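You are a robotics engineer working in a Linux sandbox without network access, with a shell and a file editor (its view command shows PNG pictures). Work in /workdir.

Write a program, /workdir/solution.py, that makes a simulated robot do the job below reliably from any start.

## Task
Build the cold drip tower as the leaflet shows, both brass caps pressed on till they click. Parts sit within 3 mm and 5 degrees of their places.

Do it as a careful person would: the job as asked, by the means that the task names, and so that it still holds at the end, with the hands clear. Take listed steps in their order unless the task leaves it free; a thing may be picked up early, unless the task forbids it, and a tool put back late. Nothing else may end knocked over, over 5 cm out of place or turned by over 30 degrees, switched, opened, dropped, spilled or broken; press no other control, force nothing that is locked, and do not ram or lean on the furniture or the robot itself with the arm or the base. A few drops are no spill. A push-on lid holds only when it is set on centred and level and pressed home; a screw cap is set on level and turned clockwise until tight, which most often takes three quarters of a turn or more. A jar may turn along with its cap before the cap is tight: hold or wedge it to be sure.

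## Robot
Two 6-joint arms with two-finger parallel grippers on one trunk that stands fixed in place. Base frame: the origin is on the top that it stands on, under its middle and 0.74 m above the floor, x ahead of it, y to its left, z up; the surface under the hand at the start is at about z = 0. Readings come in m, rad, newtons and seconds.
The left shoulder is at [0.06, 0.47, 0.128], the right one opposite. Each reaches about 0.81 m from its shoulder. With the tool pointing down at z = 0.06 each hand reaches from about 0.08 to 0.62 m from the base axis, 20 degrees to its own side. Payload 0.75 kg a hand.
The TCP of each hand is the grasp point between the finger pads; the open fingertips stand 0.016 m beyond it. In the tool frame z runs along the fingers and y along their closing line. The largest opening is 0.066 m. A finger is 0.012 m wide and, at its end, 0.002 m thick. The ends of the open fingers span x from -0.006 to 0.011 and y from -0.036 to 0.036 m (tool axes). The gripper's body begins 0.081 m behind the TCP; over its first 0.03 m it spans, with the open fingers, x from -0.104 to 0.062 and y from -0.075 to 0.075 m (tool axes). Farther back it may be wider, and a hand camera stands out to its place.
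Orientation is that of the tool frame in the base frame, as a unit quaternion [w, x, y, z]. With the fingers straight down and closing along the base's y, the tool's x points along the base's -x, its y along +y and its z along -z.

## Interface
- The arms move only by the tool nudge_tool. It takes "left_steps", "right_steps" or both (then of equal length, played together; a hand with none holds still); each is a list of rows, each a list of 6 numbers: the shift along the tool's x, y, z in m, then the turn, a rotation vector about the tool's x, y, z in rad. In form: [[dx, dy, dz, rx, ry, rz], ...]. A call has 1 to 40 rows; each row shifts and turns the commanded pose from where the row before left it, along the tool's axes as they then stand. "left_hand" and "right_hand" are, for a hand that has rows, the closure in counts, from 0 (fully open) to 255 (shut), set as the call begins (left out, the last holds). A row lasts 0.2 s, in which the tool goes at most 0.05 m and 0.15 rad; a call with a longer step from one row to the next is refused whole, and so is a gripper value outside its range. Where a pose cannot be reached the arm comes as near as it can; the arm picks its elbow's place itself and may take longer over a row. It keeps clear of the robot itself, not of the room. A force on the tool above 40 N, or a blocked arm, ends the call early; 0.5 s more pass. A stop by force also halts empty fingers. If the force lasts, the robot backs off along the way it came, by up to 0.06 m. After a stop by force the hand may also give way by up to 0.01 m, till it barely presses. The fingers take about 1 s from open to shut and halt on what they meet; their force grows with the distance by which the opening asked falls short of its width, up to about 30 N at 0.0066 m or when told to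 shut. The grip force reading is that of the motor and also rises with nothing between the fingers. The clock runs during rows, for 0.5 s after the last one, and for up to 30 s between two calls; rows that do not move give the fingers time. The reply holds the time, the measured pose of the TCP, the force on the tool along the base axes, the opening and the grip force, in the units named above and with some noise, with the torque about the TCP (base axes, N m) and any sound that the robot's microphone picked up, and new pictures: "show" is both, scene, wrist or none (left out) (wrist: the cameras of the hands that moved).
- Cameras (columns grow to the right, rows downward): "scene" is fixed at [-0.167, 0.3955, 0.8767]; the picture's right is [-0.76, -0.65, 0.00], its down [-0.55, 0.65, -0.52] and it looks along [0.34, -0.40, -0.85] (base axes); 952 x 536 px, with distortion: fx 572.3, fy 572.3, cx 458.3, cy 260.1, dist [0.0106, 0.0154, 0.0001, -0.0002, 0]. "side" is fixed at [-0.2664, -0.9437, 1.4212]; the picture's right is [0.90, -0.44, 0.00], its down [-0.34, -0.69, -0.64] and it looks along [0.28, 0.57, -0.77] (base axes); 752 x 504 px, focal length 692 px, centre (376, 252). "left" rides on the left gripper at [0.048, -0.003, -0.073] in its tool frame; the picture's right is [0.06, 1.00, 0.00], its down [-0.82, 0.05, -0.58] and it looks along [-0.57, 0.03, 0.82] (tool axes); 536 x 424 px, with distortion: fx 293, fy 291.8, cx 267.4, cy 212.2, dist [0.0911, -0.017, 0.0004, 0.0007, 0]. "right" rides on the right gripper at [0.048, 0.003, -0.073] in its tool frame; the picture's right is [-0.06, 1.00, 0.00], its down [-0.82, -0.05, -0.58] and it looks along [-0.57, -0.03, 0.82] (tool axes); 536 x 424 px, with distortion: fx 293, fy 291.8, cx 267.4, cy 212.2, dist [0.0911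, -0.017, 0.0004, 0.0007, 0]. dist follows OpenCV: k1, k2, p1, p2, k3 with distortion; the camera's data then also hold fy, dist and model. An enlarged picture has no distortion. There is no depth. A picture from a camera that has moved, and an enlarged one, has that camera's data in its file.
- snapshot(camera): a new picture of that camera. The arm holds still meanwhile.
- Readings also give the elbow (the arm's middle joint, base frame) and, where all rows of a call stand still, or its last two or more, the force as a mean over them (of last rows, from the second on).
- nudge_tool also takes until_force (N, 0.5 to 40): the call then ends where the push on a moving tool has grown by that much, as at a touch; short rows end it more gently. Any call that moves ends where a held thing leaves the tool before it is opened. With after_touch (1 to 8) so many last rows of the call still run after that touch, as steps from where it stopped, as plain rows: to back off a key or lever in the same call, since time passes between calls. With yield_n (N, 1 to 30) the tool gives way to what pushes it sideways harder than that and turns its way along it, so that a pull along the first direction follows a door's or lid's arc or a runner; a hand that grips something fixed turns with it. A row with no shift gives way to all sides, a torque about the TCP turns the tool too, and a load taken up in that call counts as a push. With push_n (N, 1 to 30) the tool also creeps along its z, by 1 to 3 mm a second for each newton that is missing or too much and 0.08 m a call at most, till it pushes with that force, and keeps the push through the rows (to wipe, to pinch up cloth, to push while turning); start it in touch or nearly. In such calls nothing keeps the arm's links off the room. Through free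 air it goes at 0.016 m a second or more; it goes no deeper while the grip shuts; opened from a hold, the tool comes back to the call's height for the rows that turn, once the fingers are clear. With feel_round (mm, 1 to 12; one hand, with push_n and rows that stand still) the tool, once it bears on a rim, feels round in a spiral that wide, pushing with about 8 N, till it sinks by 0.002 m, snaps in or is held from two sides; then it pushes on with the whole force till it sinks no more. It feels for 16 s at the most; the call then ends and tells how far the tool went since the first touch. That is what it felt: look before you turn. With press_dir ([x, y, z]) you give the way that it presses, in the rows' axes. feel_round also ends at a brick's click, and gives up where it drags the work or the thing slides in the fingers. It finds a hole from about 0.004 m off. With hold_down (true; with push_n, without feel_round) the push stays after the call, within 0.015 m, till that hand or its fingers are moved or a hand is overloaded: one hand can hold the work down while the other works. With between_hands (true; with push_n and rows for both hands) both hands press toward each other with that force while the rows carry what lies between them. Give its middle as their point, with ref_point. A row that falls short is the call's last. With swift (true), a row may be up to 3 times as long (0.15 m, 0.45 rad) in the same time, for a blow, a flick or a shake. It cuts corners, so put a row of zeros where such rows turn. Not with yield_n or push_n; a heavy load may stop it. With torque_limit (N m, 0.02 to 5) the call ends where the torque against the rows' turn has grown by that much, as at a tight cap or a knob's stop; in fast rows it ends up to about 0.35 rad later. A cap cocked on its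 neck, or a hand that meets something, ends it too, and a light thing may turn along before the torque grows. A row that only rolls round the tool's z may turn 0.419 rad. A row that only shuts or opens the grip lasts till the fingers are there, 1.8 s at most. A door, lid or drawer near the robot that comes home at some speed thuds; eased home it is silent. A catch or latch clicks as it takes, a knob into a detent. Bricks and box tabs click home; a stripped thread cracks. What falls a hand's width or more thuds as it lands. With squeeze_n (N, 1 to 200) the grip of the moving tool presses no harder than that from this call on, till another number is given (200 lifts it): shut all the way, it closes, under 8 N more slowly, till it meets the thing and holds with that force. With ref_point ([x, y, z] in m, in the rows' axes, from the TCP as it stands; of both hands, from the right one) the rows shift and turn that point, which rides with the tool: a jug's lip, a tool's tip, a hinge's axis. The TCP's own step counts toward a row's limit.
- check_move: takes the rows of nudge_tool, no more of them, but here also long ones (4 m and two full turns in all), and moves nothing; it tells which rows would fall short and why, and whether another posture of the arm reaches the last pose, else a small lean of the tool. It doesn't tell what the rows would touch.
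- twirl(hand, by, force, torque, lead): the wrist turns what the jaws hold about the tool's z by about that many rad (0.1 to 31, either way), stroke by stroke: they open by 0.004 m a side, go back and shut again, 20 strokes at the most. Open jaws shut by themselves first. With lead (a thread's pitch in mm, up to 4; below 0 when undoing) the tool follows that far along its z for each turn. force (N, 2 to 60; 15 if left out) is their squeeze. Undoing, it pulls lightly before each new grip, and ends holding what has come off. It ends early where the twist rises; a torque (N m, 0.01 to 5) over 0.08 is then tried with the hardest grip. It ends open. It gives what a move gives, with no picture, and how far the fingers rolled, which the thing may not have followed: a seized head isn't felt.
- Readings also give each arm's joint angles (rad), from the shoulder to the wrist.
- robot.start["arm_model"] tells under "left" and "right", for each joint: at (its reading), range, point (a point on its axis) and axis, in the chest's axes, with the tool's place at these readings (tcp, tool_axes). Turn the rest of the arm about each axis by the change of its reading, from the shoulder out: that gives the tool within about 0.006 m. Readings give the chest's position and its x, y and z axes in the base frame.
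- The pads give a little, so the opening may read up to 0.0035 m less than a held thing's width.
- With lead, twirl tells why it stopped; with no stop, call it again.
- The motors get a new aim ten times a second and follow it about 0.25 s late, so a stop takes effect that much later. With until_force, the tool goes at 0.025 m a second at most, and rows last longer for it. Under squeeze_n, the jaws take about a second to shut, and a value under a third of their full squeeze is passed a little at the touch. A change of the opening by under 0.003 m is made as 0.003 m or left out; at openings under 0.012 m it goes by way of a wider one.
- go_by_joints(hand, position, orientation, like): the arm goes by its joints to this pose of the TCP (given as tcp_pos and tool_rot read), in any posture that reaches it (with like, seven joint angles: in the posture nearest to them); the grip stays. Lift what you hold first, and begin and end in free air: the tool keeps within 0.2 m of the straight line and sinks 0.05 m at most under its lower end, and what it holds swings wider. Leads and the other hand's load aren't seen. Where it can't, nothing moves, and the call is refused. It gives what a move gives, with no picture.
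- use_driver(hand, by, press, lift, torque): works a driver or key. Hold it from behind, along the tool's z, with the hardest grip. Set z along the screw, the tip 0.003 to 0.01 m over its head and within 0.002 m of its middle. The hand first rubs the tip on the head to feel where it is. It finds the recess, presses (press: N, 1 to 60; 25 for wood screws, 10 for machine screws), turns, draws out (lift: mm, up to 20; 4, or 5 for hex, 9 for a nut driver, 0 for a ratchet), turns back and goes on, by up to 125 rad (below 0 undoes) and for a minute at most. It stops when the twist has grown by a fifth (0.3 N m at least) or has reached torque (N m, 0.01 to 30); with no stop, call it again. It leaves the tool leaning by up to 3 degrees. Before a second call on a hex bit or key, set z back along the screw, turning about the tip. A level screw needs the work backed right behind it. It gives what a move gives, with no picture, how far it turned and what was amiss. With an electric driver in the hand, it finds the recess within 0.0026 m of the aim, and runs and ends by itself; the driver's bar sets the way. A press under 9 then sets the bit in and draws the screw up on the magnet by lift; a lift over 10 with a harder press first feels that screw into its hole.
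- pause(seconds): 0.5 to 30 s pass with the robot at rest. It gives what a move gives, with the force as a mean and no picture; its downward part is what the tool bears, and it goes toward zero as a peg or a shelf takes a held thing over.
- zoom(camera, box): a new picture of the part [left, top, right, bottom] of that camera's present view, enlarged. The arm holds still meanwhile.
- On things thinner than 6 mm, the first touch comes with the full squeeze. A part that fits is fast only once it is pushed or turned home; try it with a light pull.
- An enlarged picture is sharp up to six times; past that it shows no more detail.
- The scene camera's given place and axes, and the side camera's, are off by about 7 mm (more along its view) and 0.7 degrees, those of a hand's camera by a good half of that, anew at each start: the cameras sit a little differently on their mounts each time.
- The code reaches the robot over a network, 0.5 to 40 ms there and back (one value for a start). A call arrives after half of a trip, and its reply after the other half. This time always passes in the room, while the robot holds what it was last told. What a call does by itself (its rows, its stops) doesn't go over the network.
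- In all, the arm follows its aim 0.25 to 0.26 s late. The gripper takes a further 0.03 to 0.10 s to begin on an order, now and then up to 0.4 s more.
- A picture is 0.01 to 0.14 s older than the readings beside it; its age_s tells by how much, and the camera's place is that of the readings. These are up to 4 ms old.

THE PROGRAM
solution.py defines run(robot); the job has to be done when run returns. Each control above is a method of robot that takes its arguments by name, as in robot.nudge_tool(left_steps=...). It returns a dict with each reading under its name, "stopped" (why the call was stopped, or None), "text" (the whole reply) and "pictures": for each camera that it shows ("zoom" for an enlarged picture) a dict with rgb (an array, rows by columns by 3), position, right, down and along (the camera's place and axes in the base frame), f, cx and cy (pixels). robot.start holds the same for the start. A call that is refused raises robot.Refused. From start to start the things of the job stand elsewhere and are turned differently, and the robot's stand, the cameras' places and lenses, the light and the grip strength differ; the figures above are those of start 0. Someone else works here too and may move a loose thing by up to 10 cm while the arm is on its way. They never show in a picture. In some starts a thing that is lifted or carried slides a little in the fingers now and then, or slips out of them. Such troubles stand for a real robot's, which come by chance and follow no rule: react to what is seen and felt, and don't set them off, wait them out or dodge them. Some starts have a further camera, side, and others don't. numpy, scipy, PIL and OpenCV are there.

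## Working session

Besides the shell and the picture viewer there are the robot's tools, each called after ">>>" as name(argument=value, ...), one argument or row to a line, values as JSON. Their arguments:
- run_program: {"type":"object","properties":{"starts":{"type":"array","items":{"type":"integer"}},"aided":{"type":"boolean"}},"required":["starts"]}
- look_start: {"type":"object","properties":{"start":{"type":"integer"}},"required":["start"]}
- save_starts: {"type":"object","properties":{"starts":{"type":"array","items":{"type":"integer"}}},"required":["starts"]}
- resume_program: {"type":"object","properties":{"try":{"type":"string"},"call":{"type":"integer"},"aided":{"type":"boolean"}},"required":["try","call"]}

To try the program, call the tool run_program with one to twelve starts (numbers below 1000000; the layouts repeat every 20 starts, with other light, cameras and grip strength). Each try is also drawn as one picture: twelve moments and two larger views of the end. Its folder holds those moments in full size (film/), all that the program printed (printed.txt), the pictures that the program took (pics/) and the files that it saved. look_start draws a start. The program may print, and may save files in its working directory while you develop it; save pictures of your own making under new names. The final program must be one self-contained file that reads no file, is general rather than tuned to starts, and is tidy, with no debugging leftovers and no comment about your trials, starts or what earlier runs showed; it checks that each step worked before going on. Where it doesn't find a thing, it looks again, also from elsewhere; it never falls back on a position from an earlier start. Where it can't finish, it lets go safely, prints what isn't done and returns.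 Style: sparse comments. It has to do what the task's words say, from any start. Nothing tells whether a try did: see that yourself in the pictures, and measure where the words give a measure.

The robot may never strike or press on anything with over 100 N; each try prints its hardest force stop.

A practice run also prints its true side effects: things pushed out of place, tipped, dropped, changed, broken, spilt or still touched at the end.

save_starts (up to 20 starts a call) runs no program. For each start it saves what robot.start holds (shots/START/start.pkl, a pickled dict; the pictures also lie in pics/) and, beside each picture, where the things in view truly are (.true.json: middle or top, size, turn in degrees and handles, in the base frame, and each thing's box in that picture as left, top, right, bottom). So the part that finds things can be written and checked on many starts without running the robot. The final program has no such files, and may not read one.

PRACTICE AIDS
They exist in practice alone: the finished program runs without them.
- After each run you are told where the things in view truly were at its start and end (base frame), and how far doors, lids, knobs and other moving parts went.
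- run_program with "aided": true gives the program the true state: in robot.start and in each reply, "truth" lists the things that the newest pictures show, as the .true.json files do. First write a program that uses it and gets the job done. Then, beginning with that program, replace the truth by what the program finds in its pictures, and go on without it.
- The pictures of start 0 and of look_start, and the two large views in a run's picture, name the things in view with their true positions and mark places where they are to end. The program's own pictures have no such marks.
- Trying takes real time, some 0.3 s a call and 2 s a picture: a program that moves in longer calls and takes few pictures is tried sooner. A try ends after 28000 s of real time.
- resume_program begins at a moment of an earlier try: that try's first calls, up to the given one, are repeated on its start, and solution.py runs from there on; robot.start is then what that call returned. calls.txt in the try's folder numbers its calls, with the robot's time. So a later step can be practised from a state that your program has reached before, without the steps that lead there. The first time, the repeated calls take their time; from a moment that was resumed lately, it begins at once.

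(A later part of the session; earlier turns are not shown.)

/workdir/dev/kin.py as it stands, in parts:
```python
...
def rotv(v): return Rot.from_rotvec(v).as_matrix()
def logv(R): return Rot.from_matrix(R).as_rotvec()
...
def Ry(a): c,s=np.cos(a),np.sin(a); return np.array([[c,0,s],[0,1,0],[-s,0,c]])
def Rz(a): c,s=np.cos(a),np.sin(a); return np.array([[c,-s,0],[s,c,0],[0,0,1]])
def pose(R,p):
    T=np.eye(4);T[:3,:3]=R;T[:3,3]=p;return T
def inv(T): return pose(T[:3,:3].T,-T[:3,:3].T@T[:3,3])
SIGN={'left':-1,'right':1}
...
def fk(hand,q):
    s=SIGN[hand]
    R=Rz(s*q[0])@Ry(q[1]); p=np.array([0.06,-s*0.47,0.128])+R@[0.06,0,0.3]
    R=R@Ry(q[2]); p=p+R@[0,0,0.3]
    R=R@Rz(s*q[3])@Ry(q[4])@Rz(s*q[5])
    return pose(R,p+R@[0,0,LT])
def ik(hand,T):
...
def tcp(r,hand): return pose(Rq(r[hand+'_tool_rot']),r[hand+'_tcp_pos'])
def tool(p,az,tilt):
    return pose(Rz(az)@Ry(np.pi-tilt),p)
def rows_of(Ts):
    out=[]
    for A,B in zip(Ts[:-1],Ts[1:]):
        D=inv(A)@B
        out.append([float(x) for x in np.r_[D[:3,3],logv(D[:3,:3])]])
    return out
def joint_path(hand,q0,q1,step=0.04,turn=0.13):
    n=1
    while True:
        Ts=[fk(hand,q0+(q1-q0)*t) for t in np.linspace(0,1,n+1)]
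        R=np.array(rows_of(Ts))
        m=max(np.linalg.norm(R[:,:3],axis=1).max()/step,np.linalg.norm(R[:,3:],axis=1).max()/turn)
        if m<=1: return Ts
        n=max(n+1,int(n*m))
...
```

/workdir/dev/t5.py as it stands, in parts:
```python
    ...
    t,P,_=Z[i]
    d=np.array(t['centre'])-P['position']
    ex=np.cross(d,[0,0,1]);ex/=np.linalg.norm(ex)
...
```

View /workdir/v/a.png

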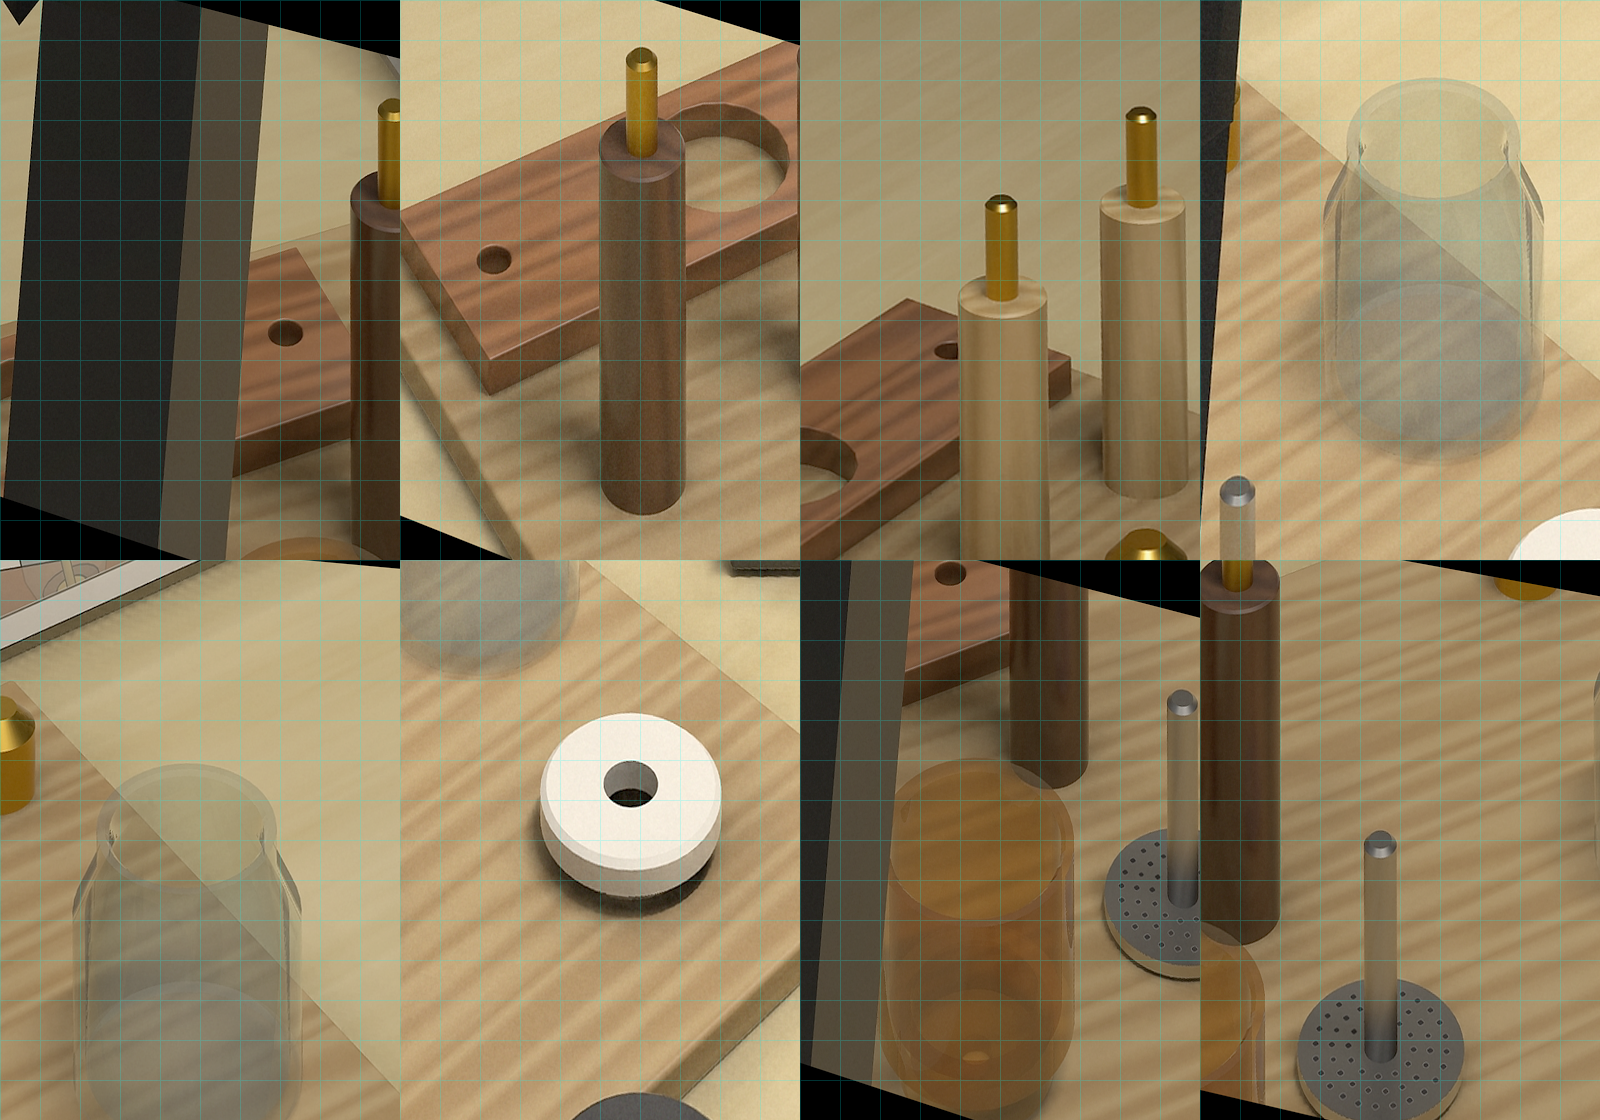

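View /workdir/v/b.png

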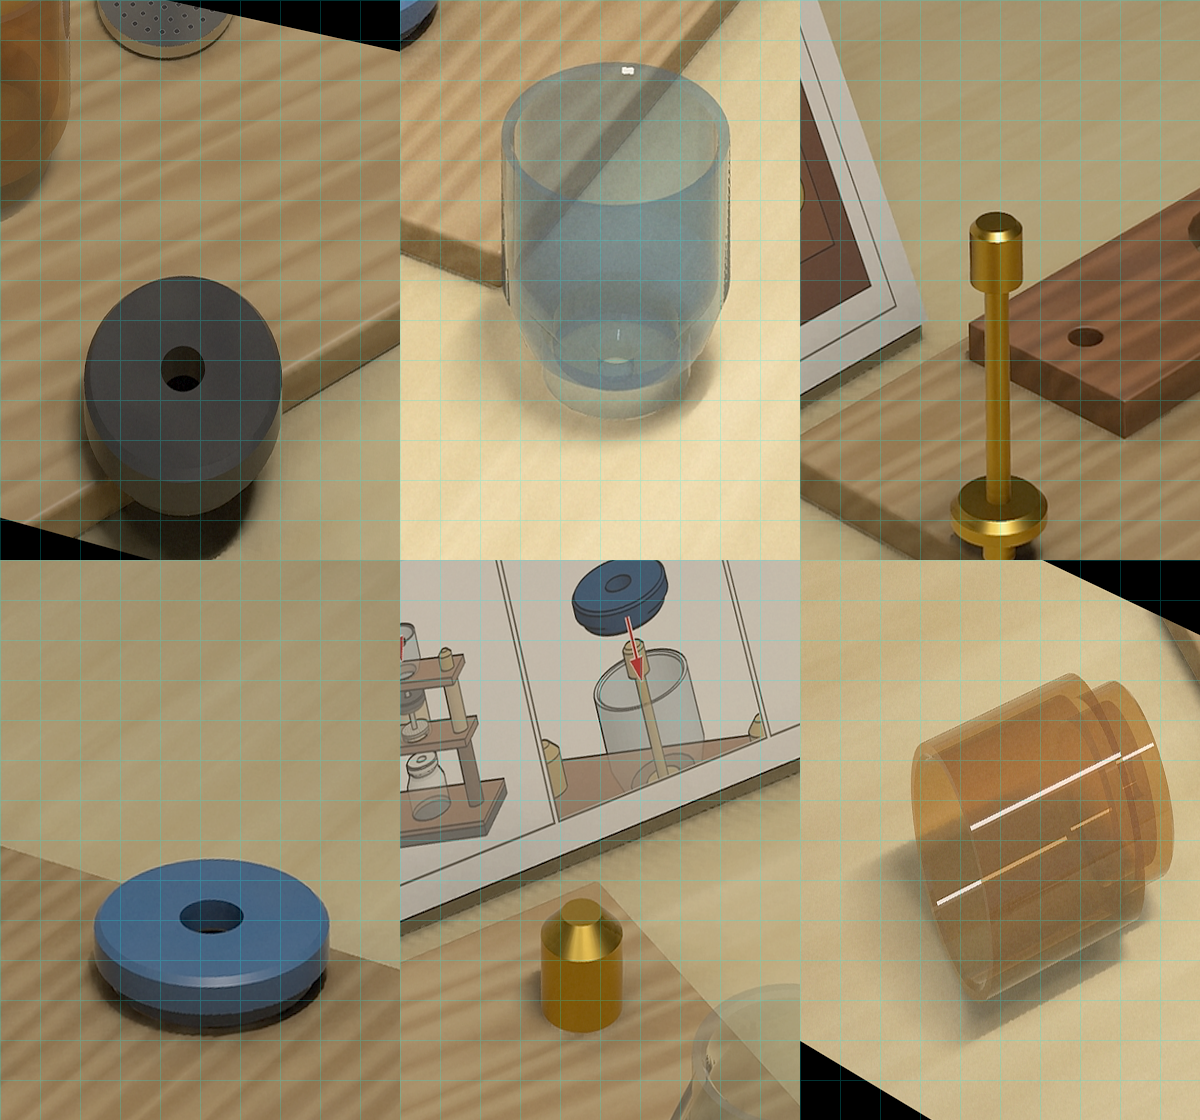

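```bash
cd /workdir; cat > dev/vis0.py <<'EOF'
from kin import *
MM=1e-3
class Shape:
    def __init__(self,clear=False):
        self.rings,self.walls,self.lines,self.rods,self.slabs=[],[],[],[],[]
        self.clear=clear
    def turned(self,profile,x=0,bore=0):
        P=np.array(profile,float)*MM; x*=MM
        self.rings+=[(x,r,z) for r,z in P]
        for (r0,z0),(r1,z1) in zip(P[:-1],P[1:]):
            if z1>z0:
                if z1-z0>3*MM: self.walls.append((x,r0,z0,r1,z1))
                self.rods.append((x,min(r0,r1),z0,z1,1))
                if bore: self.rods.append((x,bore*MM,z0,z1,-1))
        if bore: self.rings+=[(x,bore*MM,P[0,1]),(x,bore*MM,P[-1,1])]
        return self
    def slab(self,hx,hy,z0,z1,holes=()):
        hx,hy,z0,z1=hx*MM,hy*MM,z0*MM,z1*MM
        self.slabs.append((hx,hy,z0,z1))
        C=[(hx,hy),(-hx,hy),(-hx,-hy),(hx,-hy)]
        for a,b in zip(C,C[1:]+C[:1]):
            self.lines+=[(a+(z,),b+(z,)) for z in (z0,z1)]+[(a+(z0,),a+(z1,))]
        self.lines=list(dict.fromkeys(self.lines))
        for x,r in holes:
            self.rings+=[(x*MM,r*MM,z0),(x*MM,r*MM,z1)]
            self.rods.append((x*MM,r*MM,z0,z1,-1))
        return self
    def outline(self,eye,step):
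        X,D,I=[],[],[]
        for k,(x,r,z) in enumerate(self.rings):
            n=max(8,int(2*np.pi*r/step)); a=(np.arange(n)+.5)*2*np.pi/n
            c,s=np.cos(a),np.sin(a)
            X.append(np.c_[x+r*c,r*s,np.full(n,z)]);D.append(np.c_[-s,c,0*s]);I.append(np.full(n,k))
        segs=[(np.array(a),np.array(b),100+k) for k,(a,b) in enumerate(self.lines)]
        for k,(x,r0,z0,r1,z1) in enumerate(self.walls):
            d=np.hypot(eye[0]-x,eye[1]); r=r0+(r1-r0)*(eye[2]-z0)/(z1-z0)
            if abs(r)<0.97*d:
                for a in np.arctan2(eye[1],eye[0]-x)+np.array([1,-1])*np.arccos(r/d):
                    segs.append((np.array([x+r0*np.cos(a),r0*np.sin(a),z0]),np.array([x+r1*np.cos(a),r1*np.sin(a),z1]),200+k))
        for a,b,k in segs:
            L=np.linalg.norm(b-a); n=max(1,int(L/step)); t=(np.arange(n)+.5)/n
            X.append(a+t[:,None]*(b-a));D.append(np.tile((b-a)/L,(n,1)));I.append(np.full(n,k))
        return np.vstack(X),np.vstack(D),np.concatenate(I)
    def depth(self,eye,X):
        V=X-eye; V=np.where(abs(V)<1e-9,1e-9,V); tot=np.zeros(len(X)); e=0.15*MM
        def span(k,lo,hi):
            a,b=(lo-eye[k])/V[:,k],(hi-eye[k])/V[:,k]
            return np.minimum(a,b),np.maximum(a,b)
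        for hx,hy,z0,z1 in self.slabs:
            S=[span(0,e-hx,hx-e),span(1,e-hy,hy-e),span(2,z0+e,z1-e)]
            tot+=np.maximum(0,np.minimum(1,np.min([s[1] for s in S],0))-np.maximum(0,np.max([s[0] for s in S],0)))
        A=V[:,0]**2+V[:,1]**2
        for x,r,z0,z1,sg in self.rods:
            m=-(V[:,0]*(eye[0]-x)+V[:,1]*eye[1])/A
            h=np.sqrt(np.maximum(0,m*m-((eye[0]-x)**2+eye[1]**2-(r-sg*e)**2)/A))
            a,b=span(2,z0+e,z1-e)
            tot+=sg*np.maximum(0,np.minimum(np.minimum(b,m+h),1)-np.maximum(np.maximum(a,m-h),0))
        return tot*np.linalg.norm(V,axis=1)
def pin(z,h): return [(4,z),(4,z+h-1.8),(2.2,z+h)]
def lid(r,plug,hole): return Shape().turned([(plug,0),(plug,6),(r,6),(r,12.5),(r-1.5,14)],bore=hole)
SH={
 'base':Shape().slab(100,50,0,12).slab(100,50,12,18,[(0,28.75)]).turned(pin(18,15),72).turned(pin(18,15),-72),
 'deck':Shape().slab(88,28,0,10,[(0,18.7),(72,4.6),(-72,4.6)]),
 'dark':Shape().turned([(11,0),(11,84)]+pin(84,23)),
 'pale':Shape().turned([(11,0),(11,70)]+pin(70,23)),
 'white':lid(23,18,7),'black':lid(24,20.5,5.5),'blue':lid(29,25,8),
 'cap':Shape().turned([(10,0),(10,16),(5,22)]),
 'plunger':Shape().turned([(20.5,0),(20.5,3)]+pin(3,51)),
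 'needle':Shape().turned([(3.5,0),(3.5,8),(12,8),(12,12),(3,12),(3,68),(6.5,68),(6.5,80.2),(4.7,82)]),
 'carafe':Shape(True).turned([(28,0),(28,42),(22,53),(22,60)]),
 'amber':Shape(True).turned([(18,0),(18,10),(24,10),(24,54)]),
 'glass':Shape(True).turned([(18,0),(18,10),(21,10),(29,22),(29,60)]),
}
NAME={'drip tower base':'base','long dark post':'dark','short pale post':'pale','wooden deck':'deck','glass carafe':'carafe','white carafe lid':'white','amber coffee chamber':'amber','filter plunger':'plunger','black chamber lid':'black','blue water glass':'glass','drip needle':'needle','blue lid':'blue','brass cap':'cap'}
def apply(T,X): return X@T[:3,:3].T+T[:3,3]
def twist(v): return pose(rotv(v[3:]),v[:3])
class View:
    def __init__(self,P,mask=None):
        rgb=P['rgb']; self.f=P['f']; self.c=np.array([P['cx'],P['cy']])
        ok=np.full(rgb.shape[:2],255,np.uint8) if mask is None else mask
        if 'dist' in P:
            K=np.array([[P['f'],0,P['cx']],[0,P['fy'],P['cy']],[0,0,1]]); K2=K.copy();K2[1,1]=P['f']
            m=cv2.initUndistortRectifyMap(K,np.array(P['dist'],float),None,K2,rgb.shape[1::-1],cv2.CV_32FC1)
            rgb=cv2.remap(rgb,*m,cv2.INTER_CUBIC); ok=cv2.remap(ok,*m,cv2.INTER_NEAREST)
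        self.ok=cv2.erode(ok,np.ones((7,7),np.uint8),borderType=cv2.BORDER_CONSTANT,borderValue=0)>0
        self.rgb=rgb
        R=np.c_[P['right'],P['down'],P['along']]
        self.read=pose(Rot.from_matrix(R).as_matrix(),P['position']); self.T=self.read.copy()
        L=np.log(cv2.GaussianBlur(rgb.astype(np.float32),(0,0),0.8)+25)
        L=L@np.array([[.33,.34,.33],[1.2,-1.2,0],[.4,.4,-.8]],np.float32).T
        self.gx=cv2.Sobel(L,cv2.CV_32F,1,0,scale=1/8); self.gy=cv2.Sobel(L,cv2.CV_32F,0,1,scale=1/8)
    def px(self,Xc): return Xc[...,:2]/np.maximum(Xc[...,2:],1e-3)*self.f+self.c
    def valid(self,u):
        h,w=self.ok.shape; i=np.round(u).astype(int)
        return self.ok[np.clip(i[...,1],0,h-1),np.clip(i[...,0],0,w-1)]
    def edge(self,u,n):
        m=u.astype(np.float32)
        gx=cv2.remap(self.gx,m,None,cv2.INTER_LINEAR);gy=cv2.remap(self.gy,m,None,cv2.INTER_LINEAR)
        a=np.linalg.norm(gx*n[...,:1]+gy*n[...,1:],axis=-1);b=np.linalg.norm(gx*n[...,1:]-gy*n[...,:1],axis=-1)
        return np.maximum(a-b,0)*self.valid(u)
def samples(view,C,sh,T,others,gap=5):
    eye=apply(inv(T),C[:3,3])
    X,D,I=sh.outline(eye,gap*np.linalg.norm(eye)/view.f)
    M=inv(C)@T; Xc=apply(M,X)
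    k=(Xc[:,2]>0.02)&view.valid(view.px(Xc))
    X,D,I=X[k],D[k],I[k]
    if not sh.clear and len(X):
        k=sh.depth(eye,X)<0.4*MM; X,D,I=X[k],D[k],I[k]
    for s2,T2 in others:
        if T2 is T or s2.clear or not len(X): continue
        k=s2.depth(apply(inv(T2),C[:3,3]),apply(inv(T2)@T,X))<0.4*MM; X,D,I=X[k],D[k],I[k]
    Xc=apply(M,X); u=view.px(Xc); t=view.px(Xc+D@M[:3,:3].T*1e-4)-u
    t/=np.linalg.norm(t,axis=1,keepdims=True)+1e-12
    return X,u,np.c_[-t[:,1],t[:,0]],I
def peaks(view,u,n,reach):
    s=np.arange(-reach,reach+.01,0.5); t=np.c_[n[:,1],-n[:,0]]
    U=u[:,None]+s[None,:,None]*n[:,None]
    g=sum(view.edge(U+k*t[:,None],n[:,None]) for k in (-1.5,0,1.5))/3
    a,b,c=g[:,:-2],g[:,1:-1],g[:,2:]
    top=(b>a)&(b>=c)&(a>0)&(c>0)
    off=s[1:-1]+0.25*(a-c)/np.minimum(a-2*b+c,-1e-9)
    w=np.where(top,b,0)
    k=np.argsort(-w,axis=1)[:,:3]
    return np.take_along_axis(np.where(top,off,0),k,1),np.take_along_axis(w,k,1)
def draw(view,C,scene,scale=2):
    im=cv2.resize(np.ascontiguousarray(view.rgb[:,:,::-1]),None,fx=scale,fy=scale,interpolation=cv2.INTER_CUBIC)
    im=(255*(im/255.)**0.75).astype(np.uint8)
    for sh,T in scene:
        X,u,n,I=samples(view,C,sh,T,scene,4)
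        for p in (u+.5)*scale-.5: cv2.circle(im,(int(round(p[0]*8)),int(round(p[1]*8))),5,(0,255,0),-1,cv2.LINE_AA,3)
    return im
def truth_pose(t):
    return pose(Rz(np.radians(t['yaw'])),np.r_[t['centre'][:2],t['foot_top_z'][0]])
EOF
cat > dev/t6.py <<'EOF'
from vis0 import *
import sys
def jac(view,Xc,n):
    z=Xc[:,2]; g=np.c_[n[:,0]/z,n[:,1]/z,-(n[:,0]*Xc[:,0]+n[:,1]*Xc[:,1])/z**2]*view.f
    return g
def coarse(view,scene,C):
    S=[(apply(inv(C)@T,X),n) for sh,T in scene for X,u,n,I in [samples(view,C,sh,T,scene,9)]]
    Xc=np.vstack([s[0] for s in S]);n=np.vstack([s[1] for s in S])
    if len(Xc)<60: return None
    # oriented, blurred edge maps
    maps=[]
    for a in np.arange(8)*np.pi/8:
        c,s=np.cos(a),np.sin(a)
        g=np.maximum(np.linalg.norm(view.gx*c+view.gy*s,axis=-1)-1.5*np.linalg.norm(view.gx*s-view.gy*c,axis=-1),0)*view.ok
        g=np.minimum(g/0.05,1).astype(np.float32)
        maps.append(cv2.GaussianBlur(cv2.dilate(g,np.ones((3,3))),(0,0),1.5)-cv2.GaussianBlur(g,(0,0),10))
    maps=np.array(maps); b=np.round(np.arctan2(n[:,1],n[:,0])/(np.pi/8)).astype(int)%8
    sel=np.random.default_rng(0).permutation(len(Xc))[:300]; Xc,b=Xc[sel],b[sel]
    G=np.stack(np.meshgrid(np.arange(-.17,.171,.01),np.arange(-.17,.171,.01),np.arange(-.12,.121,.02)),-1).reshape(-1,3)
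    U=np.round(view.px(np.einsum('gij,nj->gni',rotv(G),Xc))).astype(int)
    sc=maps[b,np.clip(U[...,1],0,423),np.clip(U[...,0],0,535)].mean(1)
    return C@pose(rotv(G[sc.argmax()]).T,[0,0,0])
def refine(view,scene,C,sched=((8,4),(6,2.5),(4,1.5),(3,1),(2,.7))):
    for reach,sig in sched:
        S=[(apply(T,X),u,n) for sh,T in scene for X,u,n,I in [samples(view,C,sh,T,scene)]]
        W,u,n=[np.vstack([s[k] for s in S]) for k in range(3)]
        if len(W)<30: return C,0,0,None
        off,w=peaks(view,u,n,reach); w=np.minimum(w/0.04,1)**2
        for it in range(5):
            Xc=apply(inv(C),W); e=off-((view.px(Xc)-u)*n).sum(1)[:,None]
            p=w*np.exp(-.5*(e/sig)**2); p=p/(p.sum(1,keepdims=True)+0.15)
            g=jac(view,Xc,n); J=-np.c_[g,np.cross(Xc,g)]
            H=J.T@(J*p.sum(1)[:,None])
            C=C@twist(np.linalg.solve(H+np.eye(6)*1e2,J.T@(p*e).sum(1)))
    return C,p.sum()/len(p),len(p),H
if __name__=='__main__':
  for run in sys.argv[1:]:
    s,D=pickle.load(open(f'../runs/{run}/data.pkl','rb'))
    scene=[(SH[NAME[t['name']]],truth_pose(t)) for t in s['truth'] if not t['tilt'] and NAME[t['name']] not in('carafe','amber','glass')]
    out=[];ims=[]
    for h in SIGN:
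        st=np.array([d[2]['pictures'][h]['rgb'].max(2) for d in D if d[0]==h])
        dark=(np.percentile(st,85,axis=0)<75).astype(np.uint8)
        m=np.zeros_like(dark)
        for half in (slice(0,268),slice(268,536)):
            d=np.zeros_like(dark); d[120:,half]=dark[120:,half]
            cv2.fillConvexPoly(m,cv2.convexHull(max(cv2.findContours(d,0,1)[0],key=cv2.contourArea)),1)
        mask=((1-m)*255).astype(np.uint8)
        for k,(hh,T,r) in enumerate(D):
            if hh!=h: continue
            v=View(r['pictures'][h],mask)
            C=coarse(v,scene,v.read)
            if C is None: continue
            C,q,n,H=refine(v,scene,C)
            E=inv(v.read)@C
            out.append((k,h,C,q,n,H))
            if len(sys.argv)==2: print(k,h,round(q,2),n,np.round(E[:3,3]*1e3,1),np.round(np.degrees(logv(E[:3,:3])),2))
            cv2.imwrite(f'../v/f{k}.png',draw(v,C,scene))
    pickle.dump(out,open(f'../runs/{run}/fit.pkl','wb'))
EOF
cd dev; time python3 t6.py 005_start17 | awk 'NR%2==0'
```

```text
1 left 0.72 799 [ 3.6  1.1 -0.1] [-0.26 -0.78  4.28]
3 left 0.72 656 [ 0.6 -8.4 -4. ] [-1.45 -3.28  2.4 ]
5 left 0.74 514 [ 3.1 -6.1 -1.3] [-1.35 -3.11  2.4 ]
7 left 0.75 513 [ 3.  -6.1 -1.4] [-1.3  -3.13  2.42]
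9 left 0.75 680 [ 0.7 -6.3 -0.5] [-1.68 -2.6   2.65]
11 left 0.74 932 [ 3.6 -0.5 -1.1] [ 0.87 -1.14  4.1 ]
13 left 0.73 358 [-2.4 -4.7 -3.6] [-1.52 -3.12  2.8 ]
15 left 0.75 356 [-2.2 -4.7 -3.6] [-1.53 -3.15  2.77]
17 left 0.8 379 [ 4.3 -2.4  1.5] [-0.41 -0.85  4.2 ]
19 left 0.73 871 [ 1.4 -1.1  0.3] [-1.49 -1.1   3.79]
21 left 0.72 655 [ 2.6 -0.9 -3.9] [-0.67 -0.82  4.26]
23 left 0.72 648 [ 2.5 -1.1 -3.9] [-0.77 -0.84  4.28]
25 left 0.72 610 [-0.1 -6.1 -1.9] [-1.67 -2.59  2.64]
27 left 0.75 525 [ 3.4 -1.8  1.8] [-1.46 -0.87  3.78]
29 left 0.72 638 [-3.  -4.  -2.3] [-2.31 -2.35  3.17]
31 left 0.72 645 [-3.4 -4.5 -2.2] [-2.35 -2.32  3.18]
33 left 0.72 531 [-1.5 -5.1 -4.6] [-1.88 -2.78  2.75]
35 left 0.72 502 [-1.1 -1.2 -2.6] [-1.92 -2.48  3.07]
37 left 0.74 534 [-0.1 -2.1  0.4] [-1.76 -1.43  3.29]
39 left 0.74 527 [-0.4 -2.3  0.3] [-1.79 -1.38  3.32]
41 left 0.75 684 [-1.  -2.2 -0.7] [-2.12 -1.96  3.24]
43 left 0.72 1042 [ 3.1  0.1 -1. ] [-0.22 -0.89  4.24]
45 left 0.72 642 [ 2.7 -1.4 -0.6] [-0.95 -1.21  4.22]
47 left 0.72 640 [ 2.9 -1.5 -0.7] [-0.95 -1.2   4.2 ]
49 right 0.66 885 [ 5.5 -0.2 -9.4] [-2.46 -4.1   3.44]
51 right 0.7 397 [ 9.  -3.9 -9.3] [-0.12 -1.4   4.81]
53 right 0.75 477 [  2.8   1.  -11.3] [ 1.65 -1.48  4.62]
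55 right 0.74 483 [  2.9   0.7 -11.4] [ 1.6  -1.49  4.61]
57 right 0.7 406 [  6.1  -2.2 -10.6] [-0.64 -1.49  5.67]
59 right 0.73 520 [ 8.7 -0.8 -6.3] [-2.13 -3.13  4.25]
61 right 0.69 572 [ 7.6 -3.2 -9.1] [-2.13 -2.42  4.81]
63 right 0.69 575 [ 8. -3. -9.] [-2.12 -2.41  4.81]
65 right 0.71 579 [ 8.5 -2.5 -7.1] [-1.82 -1.78  4.49]
67 right 0.69 897 [ 6.9 -1.5 -8.1] [-2.36 -2.95  3.79]
69 right 0.71 478 [  4.2  -2.  -12. ] [ 1.41 -2.52  5.08]
71 right 0.71 483 [  4.3  -2.1 -12. ] [ 1.48 -2.54  5.03]
73 right 0.72 593 [ 6.6 -2.3 -7.7] [-1.7  -1.7   4.83]
75 right 0.67 983 [ 7.   0.1 -9.3] [-2.16 -4.23  4.04]
77 right 0.69 621 [ 8.3  0.2 -7.1] [-2.05 -3.95  4.03]
79 right 0.69 622 [ 8.1  0.1 -7.1] [-2.06 -3.92  4.05]
81 right 0.7 509 [ 7.2 -0.4 -9.8] [-2.29 -2.85  4.7 ]
83 right 0.72 522 [ 8.  -2.2 -9.5] [-1.22 -1.79  5.21]
85 right 0.67 801 [ 7.   0.3 -9.8] [-2.21 -4.13  3.86]
87 right 0.67 794 [ 6.8  0.1 -9.9] [-2.18 -4.19  3.83]
89 right 0.7 456 [  2.5  -0.2 -11.8] [ 1.9  -2.28  4.68]
91 right 0.73 452 [ 3.8 -2.5 -9.4] [ 0.08 -1.05  4.72]
93 right 0.73 407 [  4.7  -2.9 -11.8] [ 1.48 -1.83  4.38]
95 right 0.74 404 [  5.2  -3.3 -12.2] [ 1.47 -1.89  4.35]
real	1m36.582s
user	1m26.220s
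sys	0m10.709s
```

View /workdir/v/f1.png

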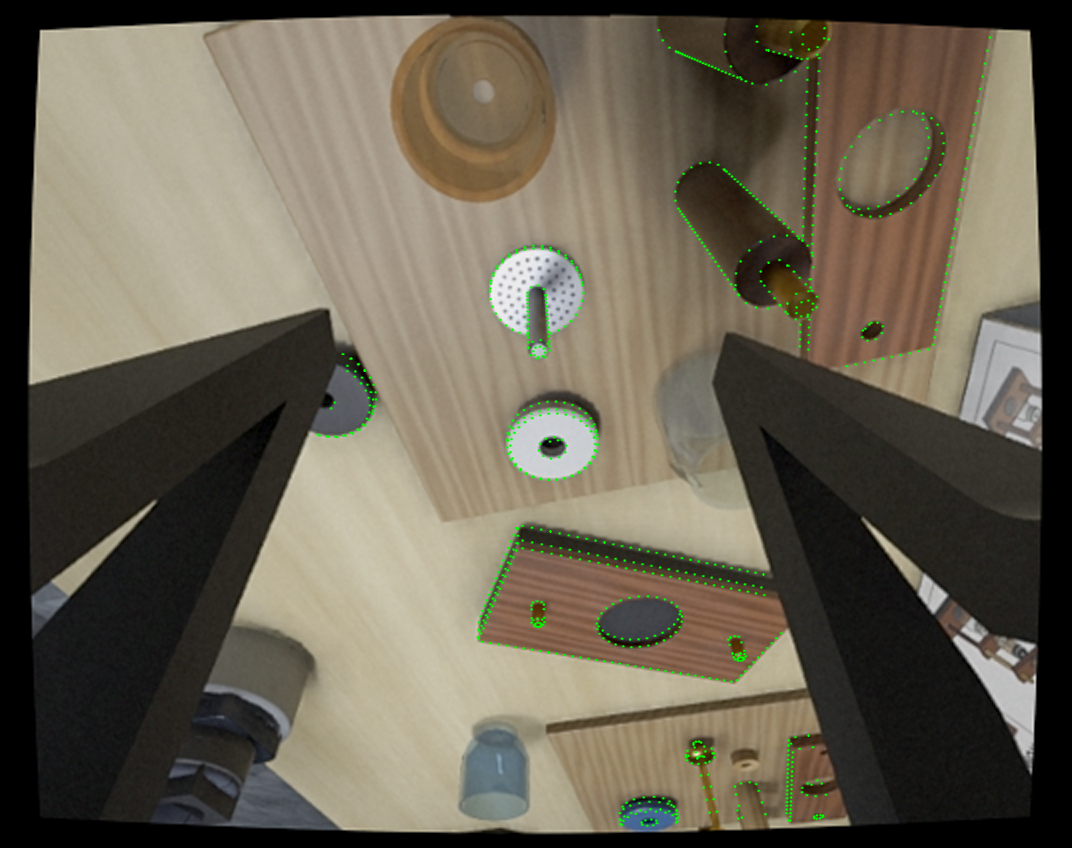

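```bash
cd /workdir/dev; export OMP_NUM_THREADS=1 OPENBLAS_NUM_THREADS=1; (python3 t6.py 005_start7 005_start10 &  python3 t6.py 005_start9 005_start9x 2>/dev/null; wait); cat > t7.py <<'EOF'
from vis0 import *
from scipy.optimize import least_squares
np.set_printoptions(linewidth=200,suppress=True,precision=2)
def cam_nom(h):
    s=-SIGN[h]
    R=Rot.from_matrix(np.c_[[s*0.06,1,0.001],[-.817,s*.049,-.575],[-.574,s*.035,.818]]).as_matrix()
    return pose(R,[0.048,-s*0.003,-0.073])
def feats(h,q):
    s=SIGN[h]
    f=np.zeros((6,5))
    T=fk(h,q)
    R1=Rz(s*q[0])@Ry(q[1]); R2=R1@Ry(q[2]); R3=R2@Rz(s*q[3])
    up=(R1@[0.06,0,0.3]); fo=R2[:,2]*0.3; to=T[:3,2]*0.1
    y=R1[:,1]; g=np.array([0,0,-1.])
    tq=lambda ax,r: ax@np.cross(r,g)
    return [tq(y,up),tq(y,fo),tq(y,to),tq(R2[:,2]*s,to),tq(R3[:,1],to)]
for run in ('005_start17','005_start7','005_start10','005_start9'):
    s,D=pickle.load(open(f'../runs/{run}/data.pkl','rb'))
    F=pickle.load(open(f'../runs/{run}/fit.pkl','rb'))
    for h in SIGN:
        L=[f for f in F if f[1]==h and f[3]>0.55]
        P=s['pictures'][h]
        M=[]
        for k,_,C,_,_,_ in L:
            P=D[k][2]['pictures'][h]; Cr=pose(Rot.from_matrix(np.c_[P['right'],P['down'],P['along']]).as_matrix(),P['position'])
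            M.append(inv(tcp(D[k][2],h))@Cr)
        M=np.array(M); Mm=pose(Rot.from_matrix(M[:,:3,:3]).mean().as_matrix(),M[:,:3,3].mean(0))
        E=inv(cam_nom(h))@Mm
        print(run,h,len(L),'given mount',E[:3,3]*1e3,np.degrees(logv(E[:3,:3])),'sd',M[:,:3,3].std(0)*1e3)
        Q=[]
        for k,_,C,_,_,_ in L:
            P=D[k][2]['pictures'][h]; Cr=pose(Rot.from_matrix(np.c_[P['right'],P['down'],P['along']]).as_matrix(),P['position'])
            Q.append(ik(h,Cr@inv(Mm)))
        def res(x,mode):
            out=[]
            for q,(k,_,C,_,_,_) in zip(Q,L):
                f=feats(h,q); dq=x[:6].copy()
                if mode>0:
                    dq[1]+=x[18]*f[0]+x[19]*f[1]+x[20]*f[2]; dq[2]+=x[21]*f[1]+x[22]*f[2]; dq[3]+=x[23]*f[3]; dq[4]+=x[24]*f[4]
                T=fk(h,q+dq)@Mm@twist(x[6:12])
                if mode>1: T=twist(x[12:18])@T
                E=inv(T)@C
                out.append(np.r_[E[:3,3]/1e-3,logv(E[:3,:3])/0.003])
            return np.r_[np.ravel(out),x*3]
        for mode in (0,1,2):
            r=least_squares(res,np.zeros(25),args=(mode,),loss='soft_l1')
            e=r.fun[:-25].reshape(-1,6)
            print(' mode',mode,'rms mm',np.median(abs(e[:,:3]),0)*1.48,'deg',np.median(abs(e[:,3:]),0)*1.48*0.172,'off',np.degrees(r.x[:6]),'mount',r.x[6:9]*1e3,np.degrees(r.x[9:12]), ('sag',r.x[18:]*100) if mode else '', (r.x[12:15]*1e3,np.degrees(r.x[15:18])) if mode>1 else '')
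EOF
python3 t7.py
```

```text
005_start17 left 48 given mount [-0.11 -0.27 -0.21] [0.04 0.05 0.  ] sd [0.39 0.59 0.27]
 mode 0 rms mm [1.1  1.16 0.98] deg [0.2  0.12 0.21] off [ 0.68 -0.21  0.25 -0.57 -1.66 -1.58] mount [ 0.68 -3.36 -2.81] [-0.35 -0.77  1.39]  
 mode 1 rms mm [0.94 1.29 0.63] deg [0.19 0.12 0.17] off [ 0.69  0.27  0.09 -0.58 -1.82 -1.58] mount [ 0.61 -2.83 -3.7 ] [-0.35 -0.78  1.38] ('sag', array([  1.93,  -3.19,   8.38,   2.09, -15.45,  -0.09,   6.09])) 
 mode 2 rms mm [0.54 0.84 0.52] deg [0.15 0.07 0.1 ] off [ 0.14  1.68 -1.52 -0.6  -1.48 -1.87] mount [ 2.53 -1.35 -4.37] [-0.44 -1.    1.57] ('sag', array([ -1.07,  -9.34,  -5.09,   5.95,   4.33, -10.72,  -7.37])) (array([-6.78,  0.05, -4.83]), array([0.34, 0.26, 0.05]))
005_start17 right 48 given mount [-0.59  0.99  0.41] [-0.05  0.1   0.01] sd [0.39 0.56 0.18]
 mode 0 rms mm [0.85 1.13 0.98] deg [0.1  0.12 0.1 ] off [-0.59 -0.6   1.08  2.13 -1.18  2.24] mount [  2.54   0.63 -11.47] [-0.14 -1.58  1.6 ]  
 mode 1 rms mm [0.97 1.11 0.78] deg [0.12 0.12 0.08] off [-0.59 -0.02 -0.61  2.14 -1.16  2.24] mount [  2.51   0.6  -11.43] [-0.13 -1.59  1.6 ] ('sag', array([  0.96,  -3.59,   1.37,   9.89, -13.74,  -1.14,  18.18])) 
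 mode 2 rms mm [0.54 0.65 0.5 ] deg [0.1  0.08 0.11] off [-0.36 -0.44 -0.32  2.46 -0.96  2.21] mount [  2.42   1.79 -12.06] [-0.09 -1.5   1.63] ('sag', array([-0.72,  2.25,  1.19,  4.87, -8.66, -2.44,  8.2 ])) (array([ 2.29, -2.58, -4.28]), array([-0.18, -0.41, -0.31]))
005_start7 left 48 given mount [0.72 0.11 0.02] [-0.03  0.02 -0.  ] sd [0.54 0.42 0.19]
 mode 0 rms mm [1.37 1.49 1.77] deg [0.23 0.17 0.13] off [ 0.02 -0.48  0.37  1.38 -1.29  0.38] mount [-2.51 -1.2   5.67] [-0.33 -0.25 -0.64]  
 mode 1 rms mm [1.29 1.18 1.31] deg [0.23 0.17 0.11] off [ 0.02 -1.54  2.42  1.38 -1.68  0.38] mount [-2.47 -0.08  4.15] [-0.35 -0.25 -0.64] ('sag', array([  0.51,   5.75,  15.66,  -9.33, -31.55,   8.35,  21.79])) 
 mode 2 rms mm [1.04 0.97 0.74] deg [0.13 0.08 0.12] off [-0.18 -0.3   0.37  1.47 -0.96  0.14] mount [-0.83  1.69  3.33] [-0.37 -0.45 -0.48] ('sag', array([ -2.27,   0.6 ,   8.27,  -6.66, -11.6 , -12.05,  -3.03])) (array([-4.78,  2.21, -9.01]), array([0.52, 0.34, 0.31]))
005_start7 right 48 given mount [-0.42  0.3  -0.63] [ 0.01  0.04 -0.02] sd [0.34 0.47 0.22]
 mode 0 rms mm [1.69 1.46 1.27] deg [0.13 0.12 0.14] off [ 0.43  0.52 -0.39 -1.84  0.56 -0.74] mount [-1.33 -0.87 -4.3 ] [ 0.07  0.25 -0.72]  
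 mode 1 rms mm [1.59 1.24 0.58] deg [0.14 0.14 0.12] off [ 0.39  2.43 -1.34 -1.78  0.81 -0.75] mount [-1.19 -1.42 -3.2 ] [ 0.08  0.22 -0.77] ('sag', array([ -1.36, -10.54, -14.07,   3.79,  26.52,   6.02, -16.39])) 
 mode 2 rms mm [0.57 0.63 0.41] deg [0.09 0.09 0.08] off [ 0.28  1.48 -1.03 -1.9   0.61 -0.66] mount [-0.76 -1.78 -4.93] [-0.03  0.17 -0.69] ('sag', array([  0.54, -12.78,  -2.18,   7.78,   2.76,   1.01,   0.67])) (array([ 0.54,  1.71, -3.12]), array([-0.35,  0.44,  0.31]))
005_start10 left 48 given mount [-0.43  0.1   0.06] [ 0.    0.02 -0.02] sd [0.64 0.65 0.23]
 mode 0 rms mm [1.46 1.54 1.27] deg [0.18 0.17 0.11] off [-0.48 -0.29  0.44  2.13 -1.32  1.06] mount [-1.2  -0.15  3.74] [-0.08  0.67 -0.82]  
 mode 1 rms mm [1.26 1.37 1.08] deg [0.19 0.15 0.12] off [-0.49 -1.53  0.33  2.13 -1.41  1.05] mount [-1.26  0.17  3.15] [-0.08  0.67 -0.81] ('sag', array([  0.92,   6.96,   9.33,   1.24, -27.89,  -1.82,  19.94])) 
 mode 2 rms mm [0.78 0.78 0.63] deg [0.13 0.15 0.07] off [-0.43 -0.11 -0.26  2.16 -0.95  0.84] mount [-0.67  2.65  1.01] [-0.08  0.52 -0.66] ('sag', array([ -1.37,   1.06,   8.26,  -2.59, -18.16, -17.29,   6.25])) (array([-2.04,  1.63, -7.88]), array([0.43, 0.26, 0.49]))
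005_start10 right 48 given mount [-0.2   1.2  -0.05] [-0.    0.06 -0.01] sd [0.49 0.74 0.27]
 mode 0 rms mm [1.22 0.95 1.03] deg [0.17 0.15 0.15] off [-0.9   0.33 -0.52  0.77  2.01  0.98] mount [ 1.58 -0.34  2.98] [ 0.   -0.48  0.86]  
 mode 1 rms mm [1.04 1.06 0.72] deg [0.14 0.15 0.13] off [-0.91  0.04 -0.45  0.77  2.26  0.97] mount [ 1.73 -1.06  3.98] [-0.   -0.46  0.86] ('sag', array([ -2.56,   3.24, -21.54,  -2.5 ,  23.04,   1.13,  -8.68])) 
 mode 2 rms mm [0.33 0.68 0.4 ] deg [0.13 0.08 0.06] off [-0.11 -0.44 -0.25  0.52  2.08  1.36] mount [ 2.81 -0.57  2.75] [ 0.   -0.75  1.13] ('sag', array([ 0.15,  1.81, -8.33, -1.02, 10.03, -0.72, -6.17])) (array([ 3.84, -2.  , -0.67]), array([-0.03,  0.42, -0.01]))
005_start9 left 48 given mount [-0.4   0.46  0.46] [-0.05 -0.04  0.06] sd [0.61 0.52 0.17]
 mode 0 rms mm [1.38 1.71 0.71] deg [0.28 0.18 0.14] off [ 1.43  0.28  0.04 -3.7  -0.92  0.17] mount [-3.51  1.01 -0.3 ] [ 0.12  0.15 -0.09]  
 mode 1 rms mm [1.28 1.48 0.91] deg [0.26 0.15 0.1 ] off [ 1.44  1.42 -1.25 -3.64 -0.85  0.17] mount [-3.24  1.13  0.23] [ 0.14  0.14 -0.1 ] ('sag', array([  1.67,  -7.82,   0.62,   7.62,  11.69,   8.  , -14.16])) 
 mode 2 rms mm [0.57 1.06 0.58] deg [0.11 0.08 0.08] off [ 0.57  4.33 -4.22 -3.49 -0.67 -0.05] mount [-2.23  2.3  -2.76] [-0.03 -0.04  0.04] ('sag', array([ -0.53, -28.54,  -7.9 ,  24.74,  10.66,  -6.19, -10.65])) (array([-5.71, -0.14, -9.75]), array([ 0.8 ,  0.25, -0.42]))
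005_start9 right 45 given mount [-0.01  0.94 -0.1 ] [ 0.02 -0.    0.04] sd [0.62 0.62 0.23]
 mode 0 rms mm [1.11 2.5  0.78] deg [0.3  0.34 0.17] off [-1.26  0.46 -0.33  1.18  1.86  0.87] mount [ 2.45 -2.64 -6.34] [-0.31 -0.35  0.81]  
 mode 1 rms mm [1.25 1.8  1.  ] deg [0.24 0.36 0.18] off [-1.28  1.65 -0.05  1.2   2.15  0.87] mount [ 2.43 -3.47 -5.34] [-0.32 -0.35  0.81] ('sag', array([ -1.09,  -6.28, -24.72,  -3.75,  33.16,  -1.38, -25.05])) 
 mode 2 rms mm [0.78 1.16 0.66] deg [0.16 0.13 0.06] off [-0.26  2.14 -1.52  1.04  1.99  1.32] mount [ 3.89 -1.56 -9.42] [-0.34 -0.69  1.12] ('sag', array([  0.95, -16.91,   3.49,   9.28,   1.63, -10.26, -12.69])) (array([ 5.92, -1.9 , -6.74]), array([-0.32,  0.56, -0.1 ]))
```

```bash
cd /workdir/dev; export OMP_NUM_THREADS=1; cat > t8.py <<'EOF'
from vis0 import *
np.set_printoptions(linewidth=200,suppress=True,precision=2)
for run in ('005_start17','005_start7','005_start10','005_start9'):
    s,D=pickle.load(open(f'../runs/{run}/data.pkl','rb'))
    F={f[0]:f for f in pickle.load(open(f'../runs/{run}/fit.pkl','rb'))}
    for h in SIGN:
        idx=[k for k in range(len(D)) if D[k][0]==h]
        for j in range(6):
            a,b=idx[6+8*j],idx[7+8*j]
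            if a not in F or b not in F: continue
            ra,rb=D[a][2],D[b][2]
            Ea=[inv(View(D[k][2]['pictures'][h]).read)@F[k][2] for k in (a,b)]
            E=inv(Ea[0])@Ea[1]
            qc=ik(h,D[a][1])
            if run in ('005_start17','005_start10'): print(run,h,j,'cmd-meas',(qc-ik(h,tcp(ra,h)))*1e3,(qc-ik(h,tcp(rb,h)))*1e3,'true diff',E[:3,3]*1e3,np.degrees(logv(E[:3,:3])))
EOF
python3 t8.py
cd ..; cat > dev/e3.py <<'EOF'
def run(robot):
    r=robot.start
    cmd={h:tcp(r,h) for h in SIGN}
    def move(h,T,**kw):
        rows=rows_of(joint_path(h,ik(h,cmd[h]),ik(h,T)))+[[0.]*6]
        for k in range(0,len(rows),40):
            r=robot.nudge_tool(**{h+'_steps':rows[k:k+40]},**(kw if k+40>=len(rows) else {}))
        cmd[h]=T
        if 'reach' in r['text'] or r['stopped']:
            print(h,r['stopped'],[l for l in r['text'].split('\n') if 'reach' in l])
            cmd[h]=tcp(r,h)
        return r
    out=[]
    move('left',tool([0.3,0.68,0.25],0.7,0)); move('right',tool([0.35,-0.68,0.2],-0.7,0))
    move('left',tool([0.3,0.68,0.1],0.7,-0.3)); move('right',tool([0.35,-0.68,0.1],-0.7,-0.3))
    for c in (0,60,120,180,220,255,0):
        r=robot.nudge_tool(left_steps=[[0]*6]*6,right_steps=[[0]*6]*6,left_hand=c,right_hand=c,show='wrist')
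        out.append(('open',c,r))
    move('left',tool([0.3,0.68,0.25],0.7,0)); move('right',tool([0.35,-0.68,0.25],-0.7,0))
    if r['truth'] and abs(robot.start['left_tcp_pos'][0]-0.3671)<1e-3:
      move('left',tool([0.28,0.2,0.24],-1.57,0.95))
      for az in (0,0.8,1.57,2.4):
        move('right',tool([0.28,-0.08,0.2],az,0.))
        r=robot.nudge_tool(left_steps=[[0]*6],show='wrist')
        z=robot.zoom(camera='left',box=[134,106,402,318])
        z2=robot.zoom(camera='scene',box=[380,80,780,400])
        out.append(('look',az,r,z,z2))
    pickle.dump((robot.start,out),open('data.pkl','wb'))
EOF
cat dev/kin.py dev/e3.py > solution.py
```

```text
005_start17 left 0 cmd-meas [ 0.09  8.42 -6.18 -2.88 -1.95  4.65] [ 5.07  6.84 -3.42 -3.94 -1.74  1.26] true diff [ 0.1  -0.26 -0.2 ] [ 0.01 -0.01 -0.01]
005_start17 left 1 cmd-meas [  0.38 -21.45  -5.42   2.6   -4.77   1.52] [-0.4  17.67 -7.02  5.01 -5.6   0.41] true diff [-0.13 -0.    0.08] [-0.01  0.01 -0.04]
005_start17 left 2 cmd-meas [ 16.93   1.75 -10.19 -13.46  -7.01  17.03] [-11.66   2.75  11.11  -8.51  -0.87  -9.67] true diff [-0.13  0.1   0.2 ] [-0.08 -0.02  0.01]
005_start17 left 3 cmd-meas [ 1.03 11.55  3.31 -0.79 -6.36  5.88] [ -4.04   6.89   3.26   7.77 -10.12  -4.63] true diff [ 0.27 -0.16  0.03] [-0.01 -0.03 -0.02]
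005_start17 left 4 cmd-meas [ -3.34 -28.23  19.46  -3.12 -12.12  -0.54] [ -3.44 -23.04   9.44  -2.52   0.8   -0.57] true diff [-0.13 -0.05 -0.05] [-0.02  0.08  0.03]
005_start17 left 5 cmd-meas [ -2.29 -15.07   5.99   1.48  -2.12  -3.55] [ -1.14 -15.51   5.93  -4.86  -0.79  11.36] true diff [ 0.29  0.01 -0.07] [ 0.03 -0.01  0.01]
005_start17 right 0 cmd-meas [ -0.55 -12.71  -1.49  -6.89  -2.43   4.07] [  6.27 -12.62  -3.63  -6.48  -1.04   4.92] true diff [ 0.37 -0.48 -0.02] [-0.07 -0.05  0.01]
005_start17 right 1 cmd-meas [  4.26 -11.49 -19.37  -3.82  11.19   4.71] [  4.72  22.07 -12.8   -4.43   5.03   7.31] true diff [ 0.29  0.2  -0.08] [ 0.03 -0.03  0.  ]
005_start17 right 2 cmd-meas [ -6.25   4.7  -15.98   1.41  -2.44  -8.63] [-6.41  5.74  0.36  1.16 -0.92 -7.96] true diff [ 0.11 -0.06 -0.4 ] [ 0.   -0.05 -0.02]
005_start17 right 3 cmd-meas [ 7.66 -8.2  -3.17 -9.32  0.53 11.88] [ 4.84 -6.04 -4.13 -6.65  3.04  8.54] true diff [ 0.52  0.73 -0.36] [ 0.13 -0.1  -0.09]
005_start17 right 4 cmd-meas [  4.94  17.14  -8.61 -10.39 -10.14   5.53] [ 7.06 15.5  -6.47 -9.71  3.6  13.59] true diff [-0.09  0.22 -0.2 ] [ 0.05 -0.05 -0.01]
005_start17 right 5 cmd-meas [ 3.32  0.89 -0.28  0.04  1.27 -2.15] [-2.49  0.74 -0.73  2.86  1.14  4.44] true diff [ 0.14 -0.52  0.02] [-0.06 -0.    0.01]
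005_start10 left 0 cmd-meas [ -8.76 -14.59  -7.56   4.58   0.58  -6.97] [ -0.89 -13.33  -3.99   2.63  -1.41  -4.7 ] true diff [-0.04 -0.48 -0.02] [-0.05  0.02  0.03]
005_start10 left 1 cmd-meas [  1.6  -26.2   -3.53   5.63   4.33   4.7 ] [ 1.28  9.01 -1.06  5.65  1.38  3.68] true diff [-0.35 -0.26 -0.54] [-0.08  0.13  0.1 ]
005_start10 left 2 cmd-meas [-2.48  5.59 -6.    3.96 -1.1  -1.87] [-2.85  2.16 24.33  6.26 -7.26 -2.05] true diff [ 0.29  0.37 -0.09] [ 0.01 -0.04 -0.02]
005_start10 left 3 cmd-meas [ -0.29  10.42 -10.65  -3.79   4.82   1.79] [ 3.31  9.25 -8.82 -3.65  2.01  0.83] true diff [-0.17  0.28 -0.25] [ 0.03  0.01 -0.  ]
005_start10 left 4 cmd-meas [-2.63 -2.95  1.15  3.84  2.14  1.69] [-7.91 -1.17  0.11  5.14  7.61 -4.1 ] true diff [ 0.09 -0.37 -0.01] [-0.05 -0.03  0.03]
005_start10 left 5 cmd-meas [  0.19 -21.49   7.05  -5.24  -3.21  -0.57] [  0.93 -19.63   6.11  -5.03  -2.2    5.78] true diff [-0.13  0.45  0.01] [ 0.08 -0.04  0.02]
005_start10 right 0 cmd-meas [-2.85  8.36  7.21  2.86 -9.82  0.44] [ 6.14  8.7   5.68  2.42 -4.35  2.13] true diff [-0.18 -0.    0.18] [ 0.02 -0.03 -0.02]
005_start10 right 1 cmd-meas [  2.15 -13.13  -0.12  -1.5   -2.31   8.04] [ 3.93 23.85 -2.27 -1.99  1.07  4.96] true diff [-0.28  0.24  0.2 ] [ 0.06  0.05 -0.  ]
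005_start10 right 2 cmd-meas [-4.72  9.18  0.57 12.74 -2.98  1.56] [-3.7   8.49 12.9   9.12 -5.12  0.74] true diff [-0.74 -0.7  -0.11] [-0.09  0.06  0.05]
005_start10 right 3 cmd-meas [ 3.16 10.41  6.31 -2.17 -9.85  0.78] [ 1.48 10.49  2.18  8.04 -5.37  0.03] true diff [-0.35  0.13 -0.16] [ 0.08 -0.04 -0.02]
005_start10 right 4 cmd-meas [  0.04  15.77  -2.5    0.93 -12.92  -0.12] [ 0.04 14.84  0.59  0.89 -5.08 -0.07] true diff [-0.19 -0.13  0.15] [-0.04  0.04 -0.01]
005_start10 right 5 cmd-meas [  0.09  16.4  -10.42   5.99   6.07  -3.65] [-0.63 13.25 -5.56  8.01  0.63  1.25] true diff [0.2  0.17 0.03] [ 0.04 -0.02 -0.03]
```

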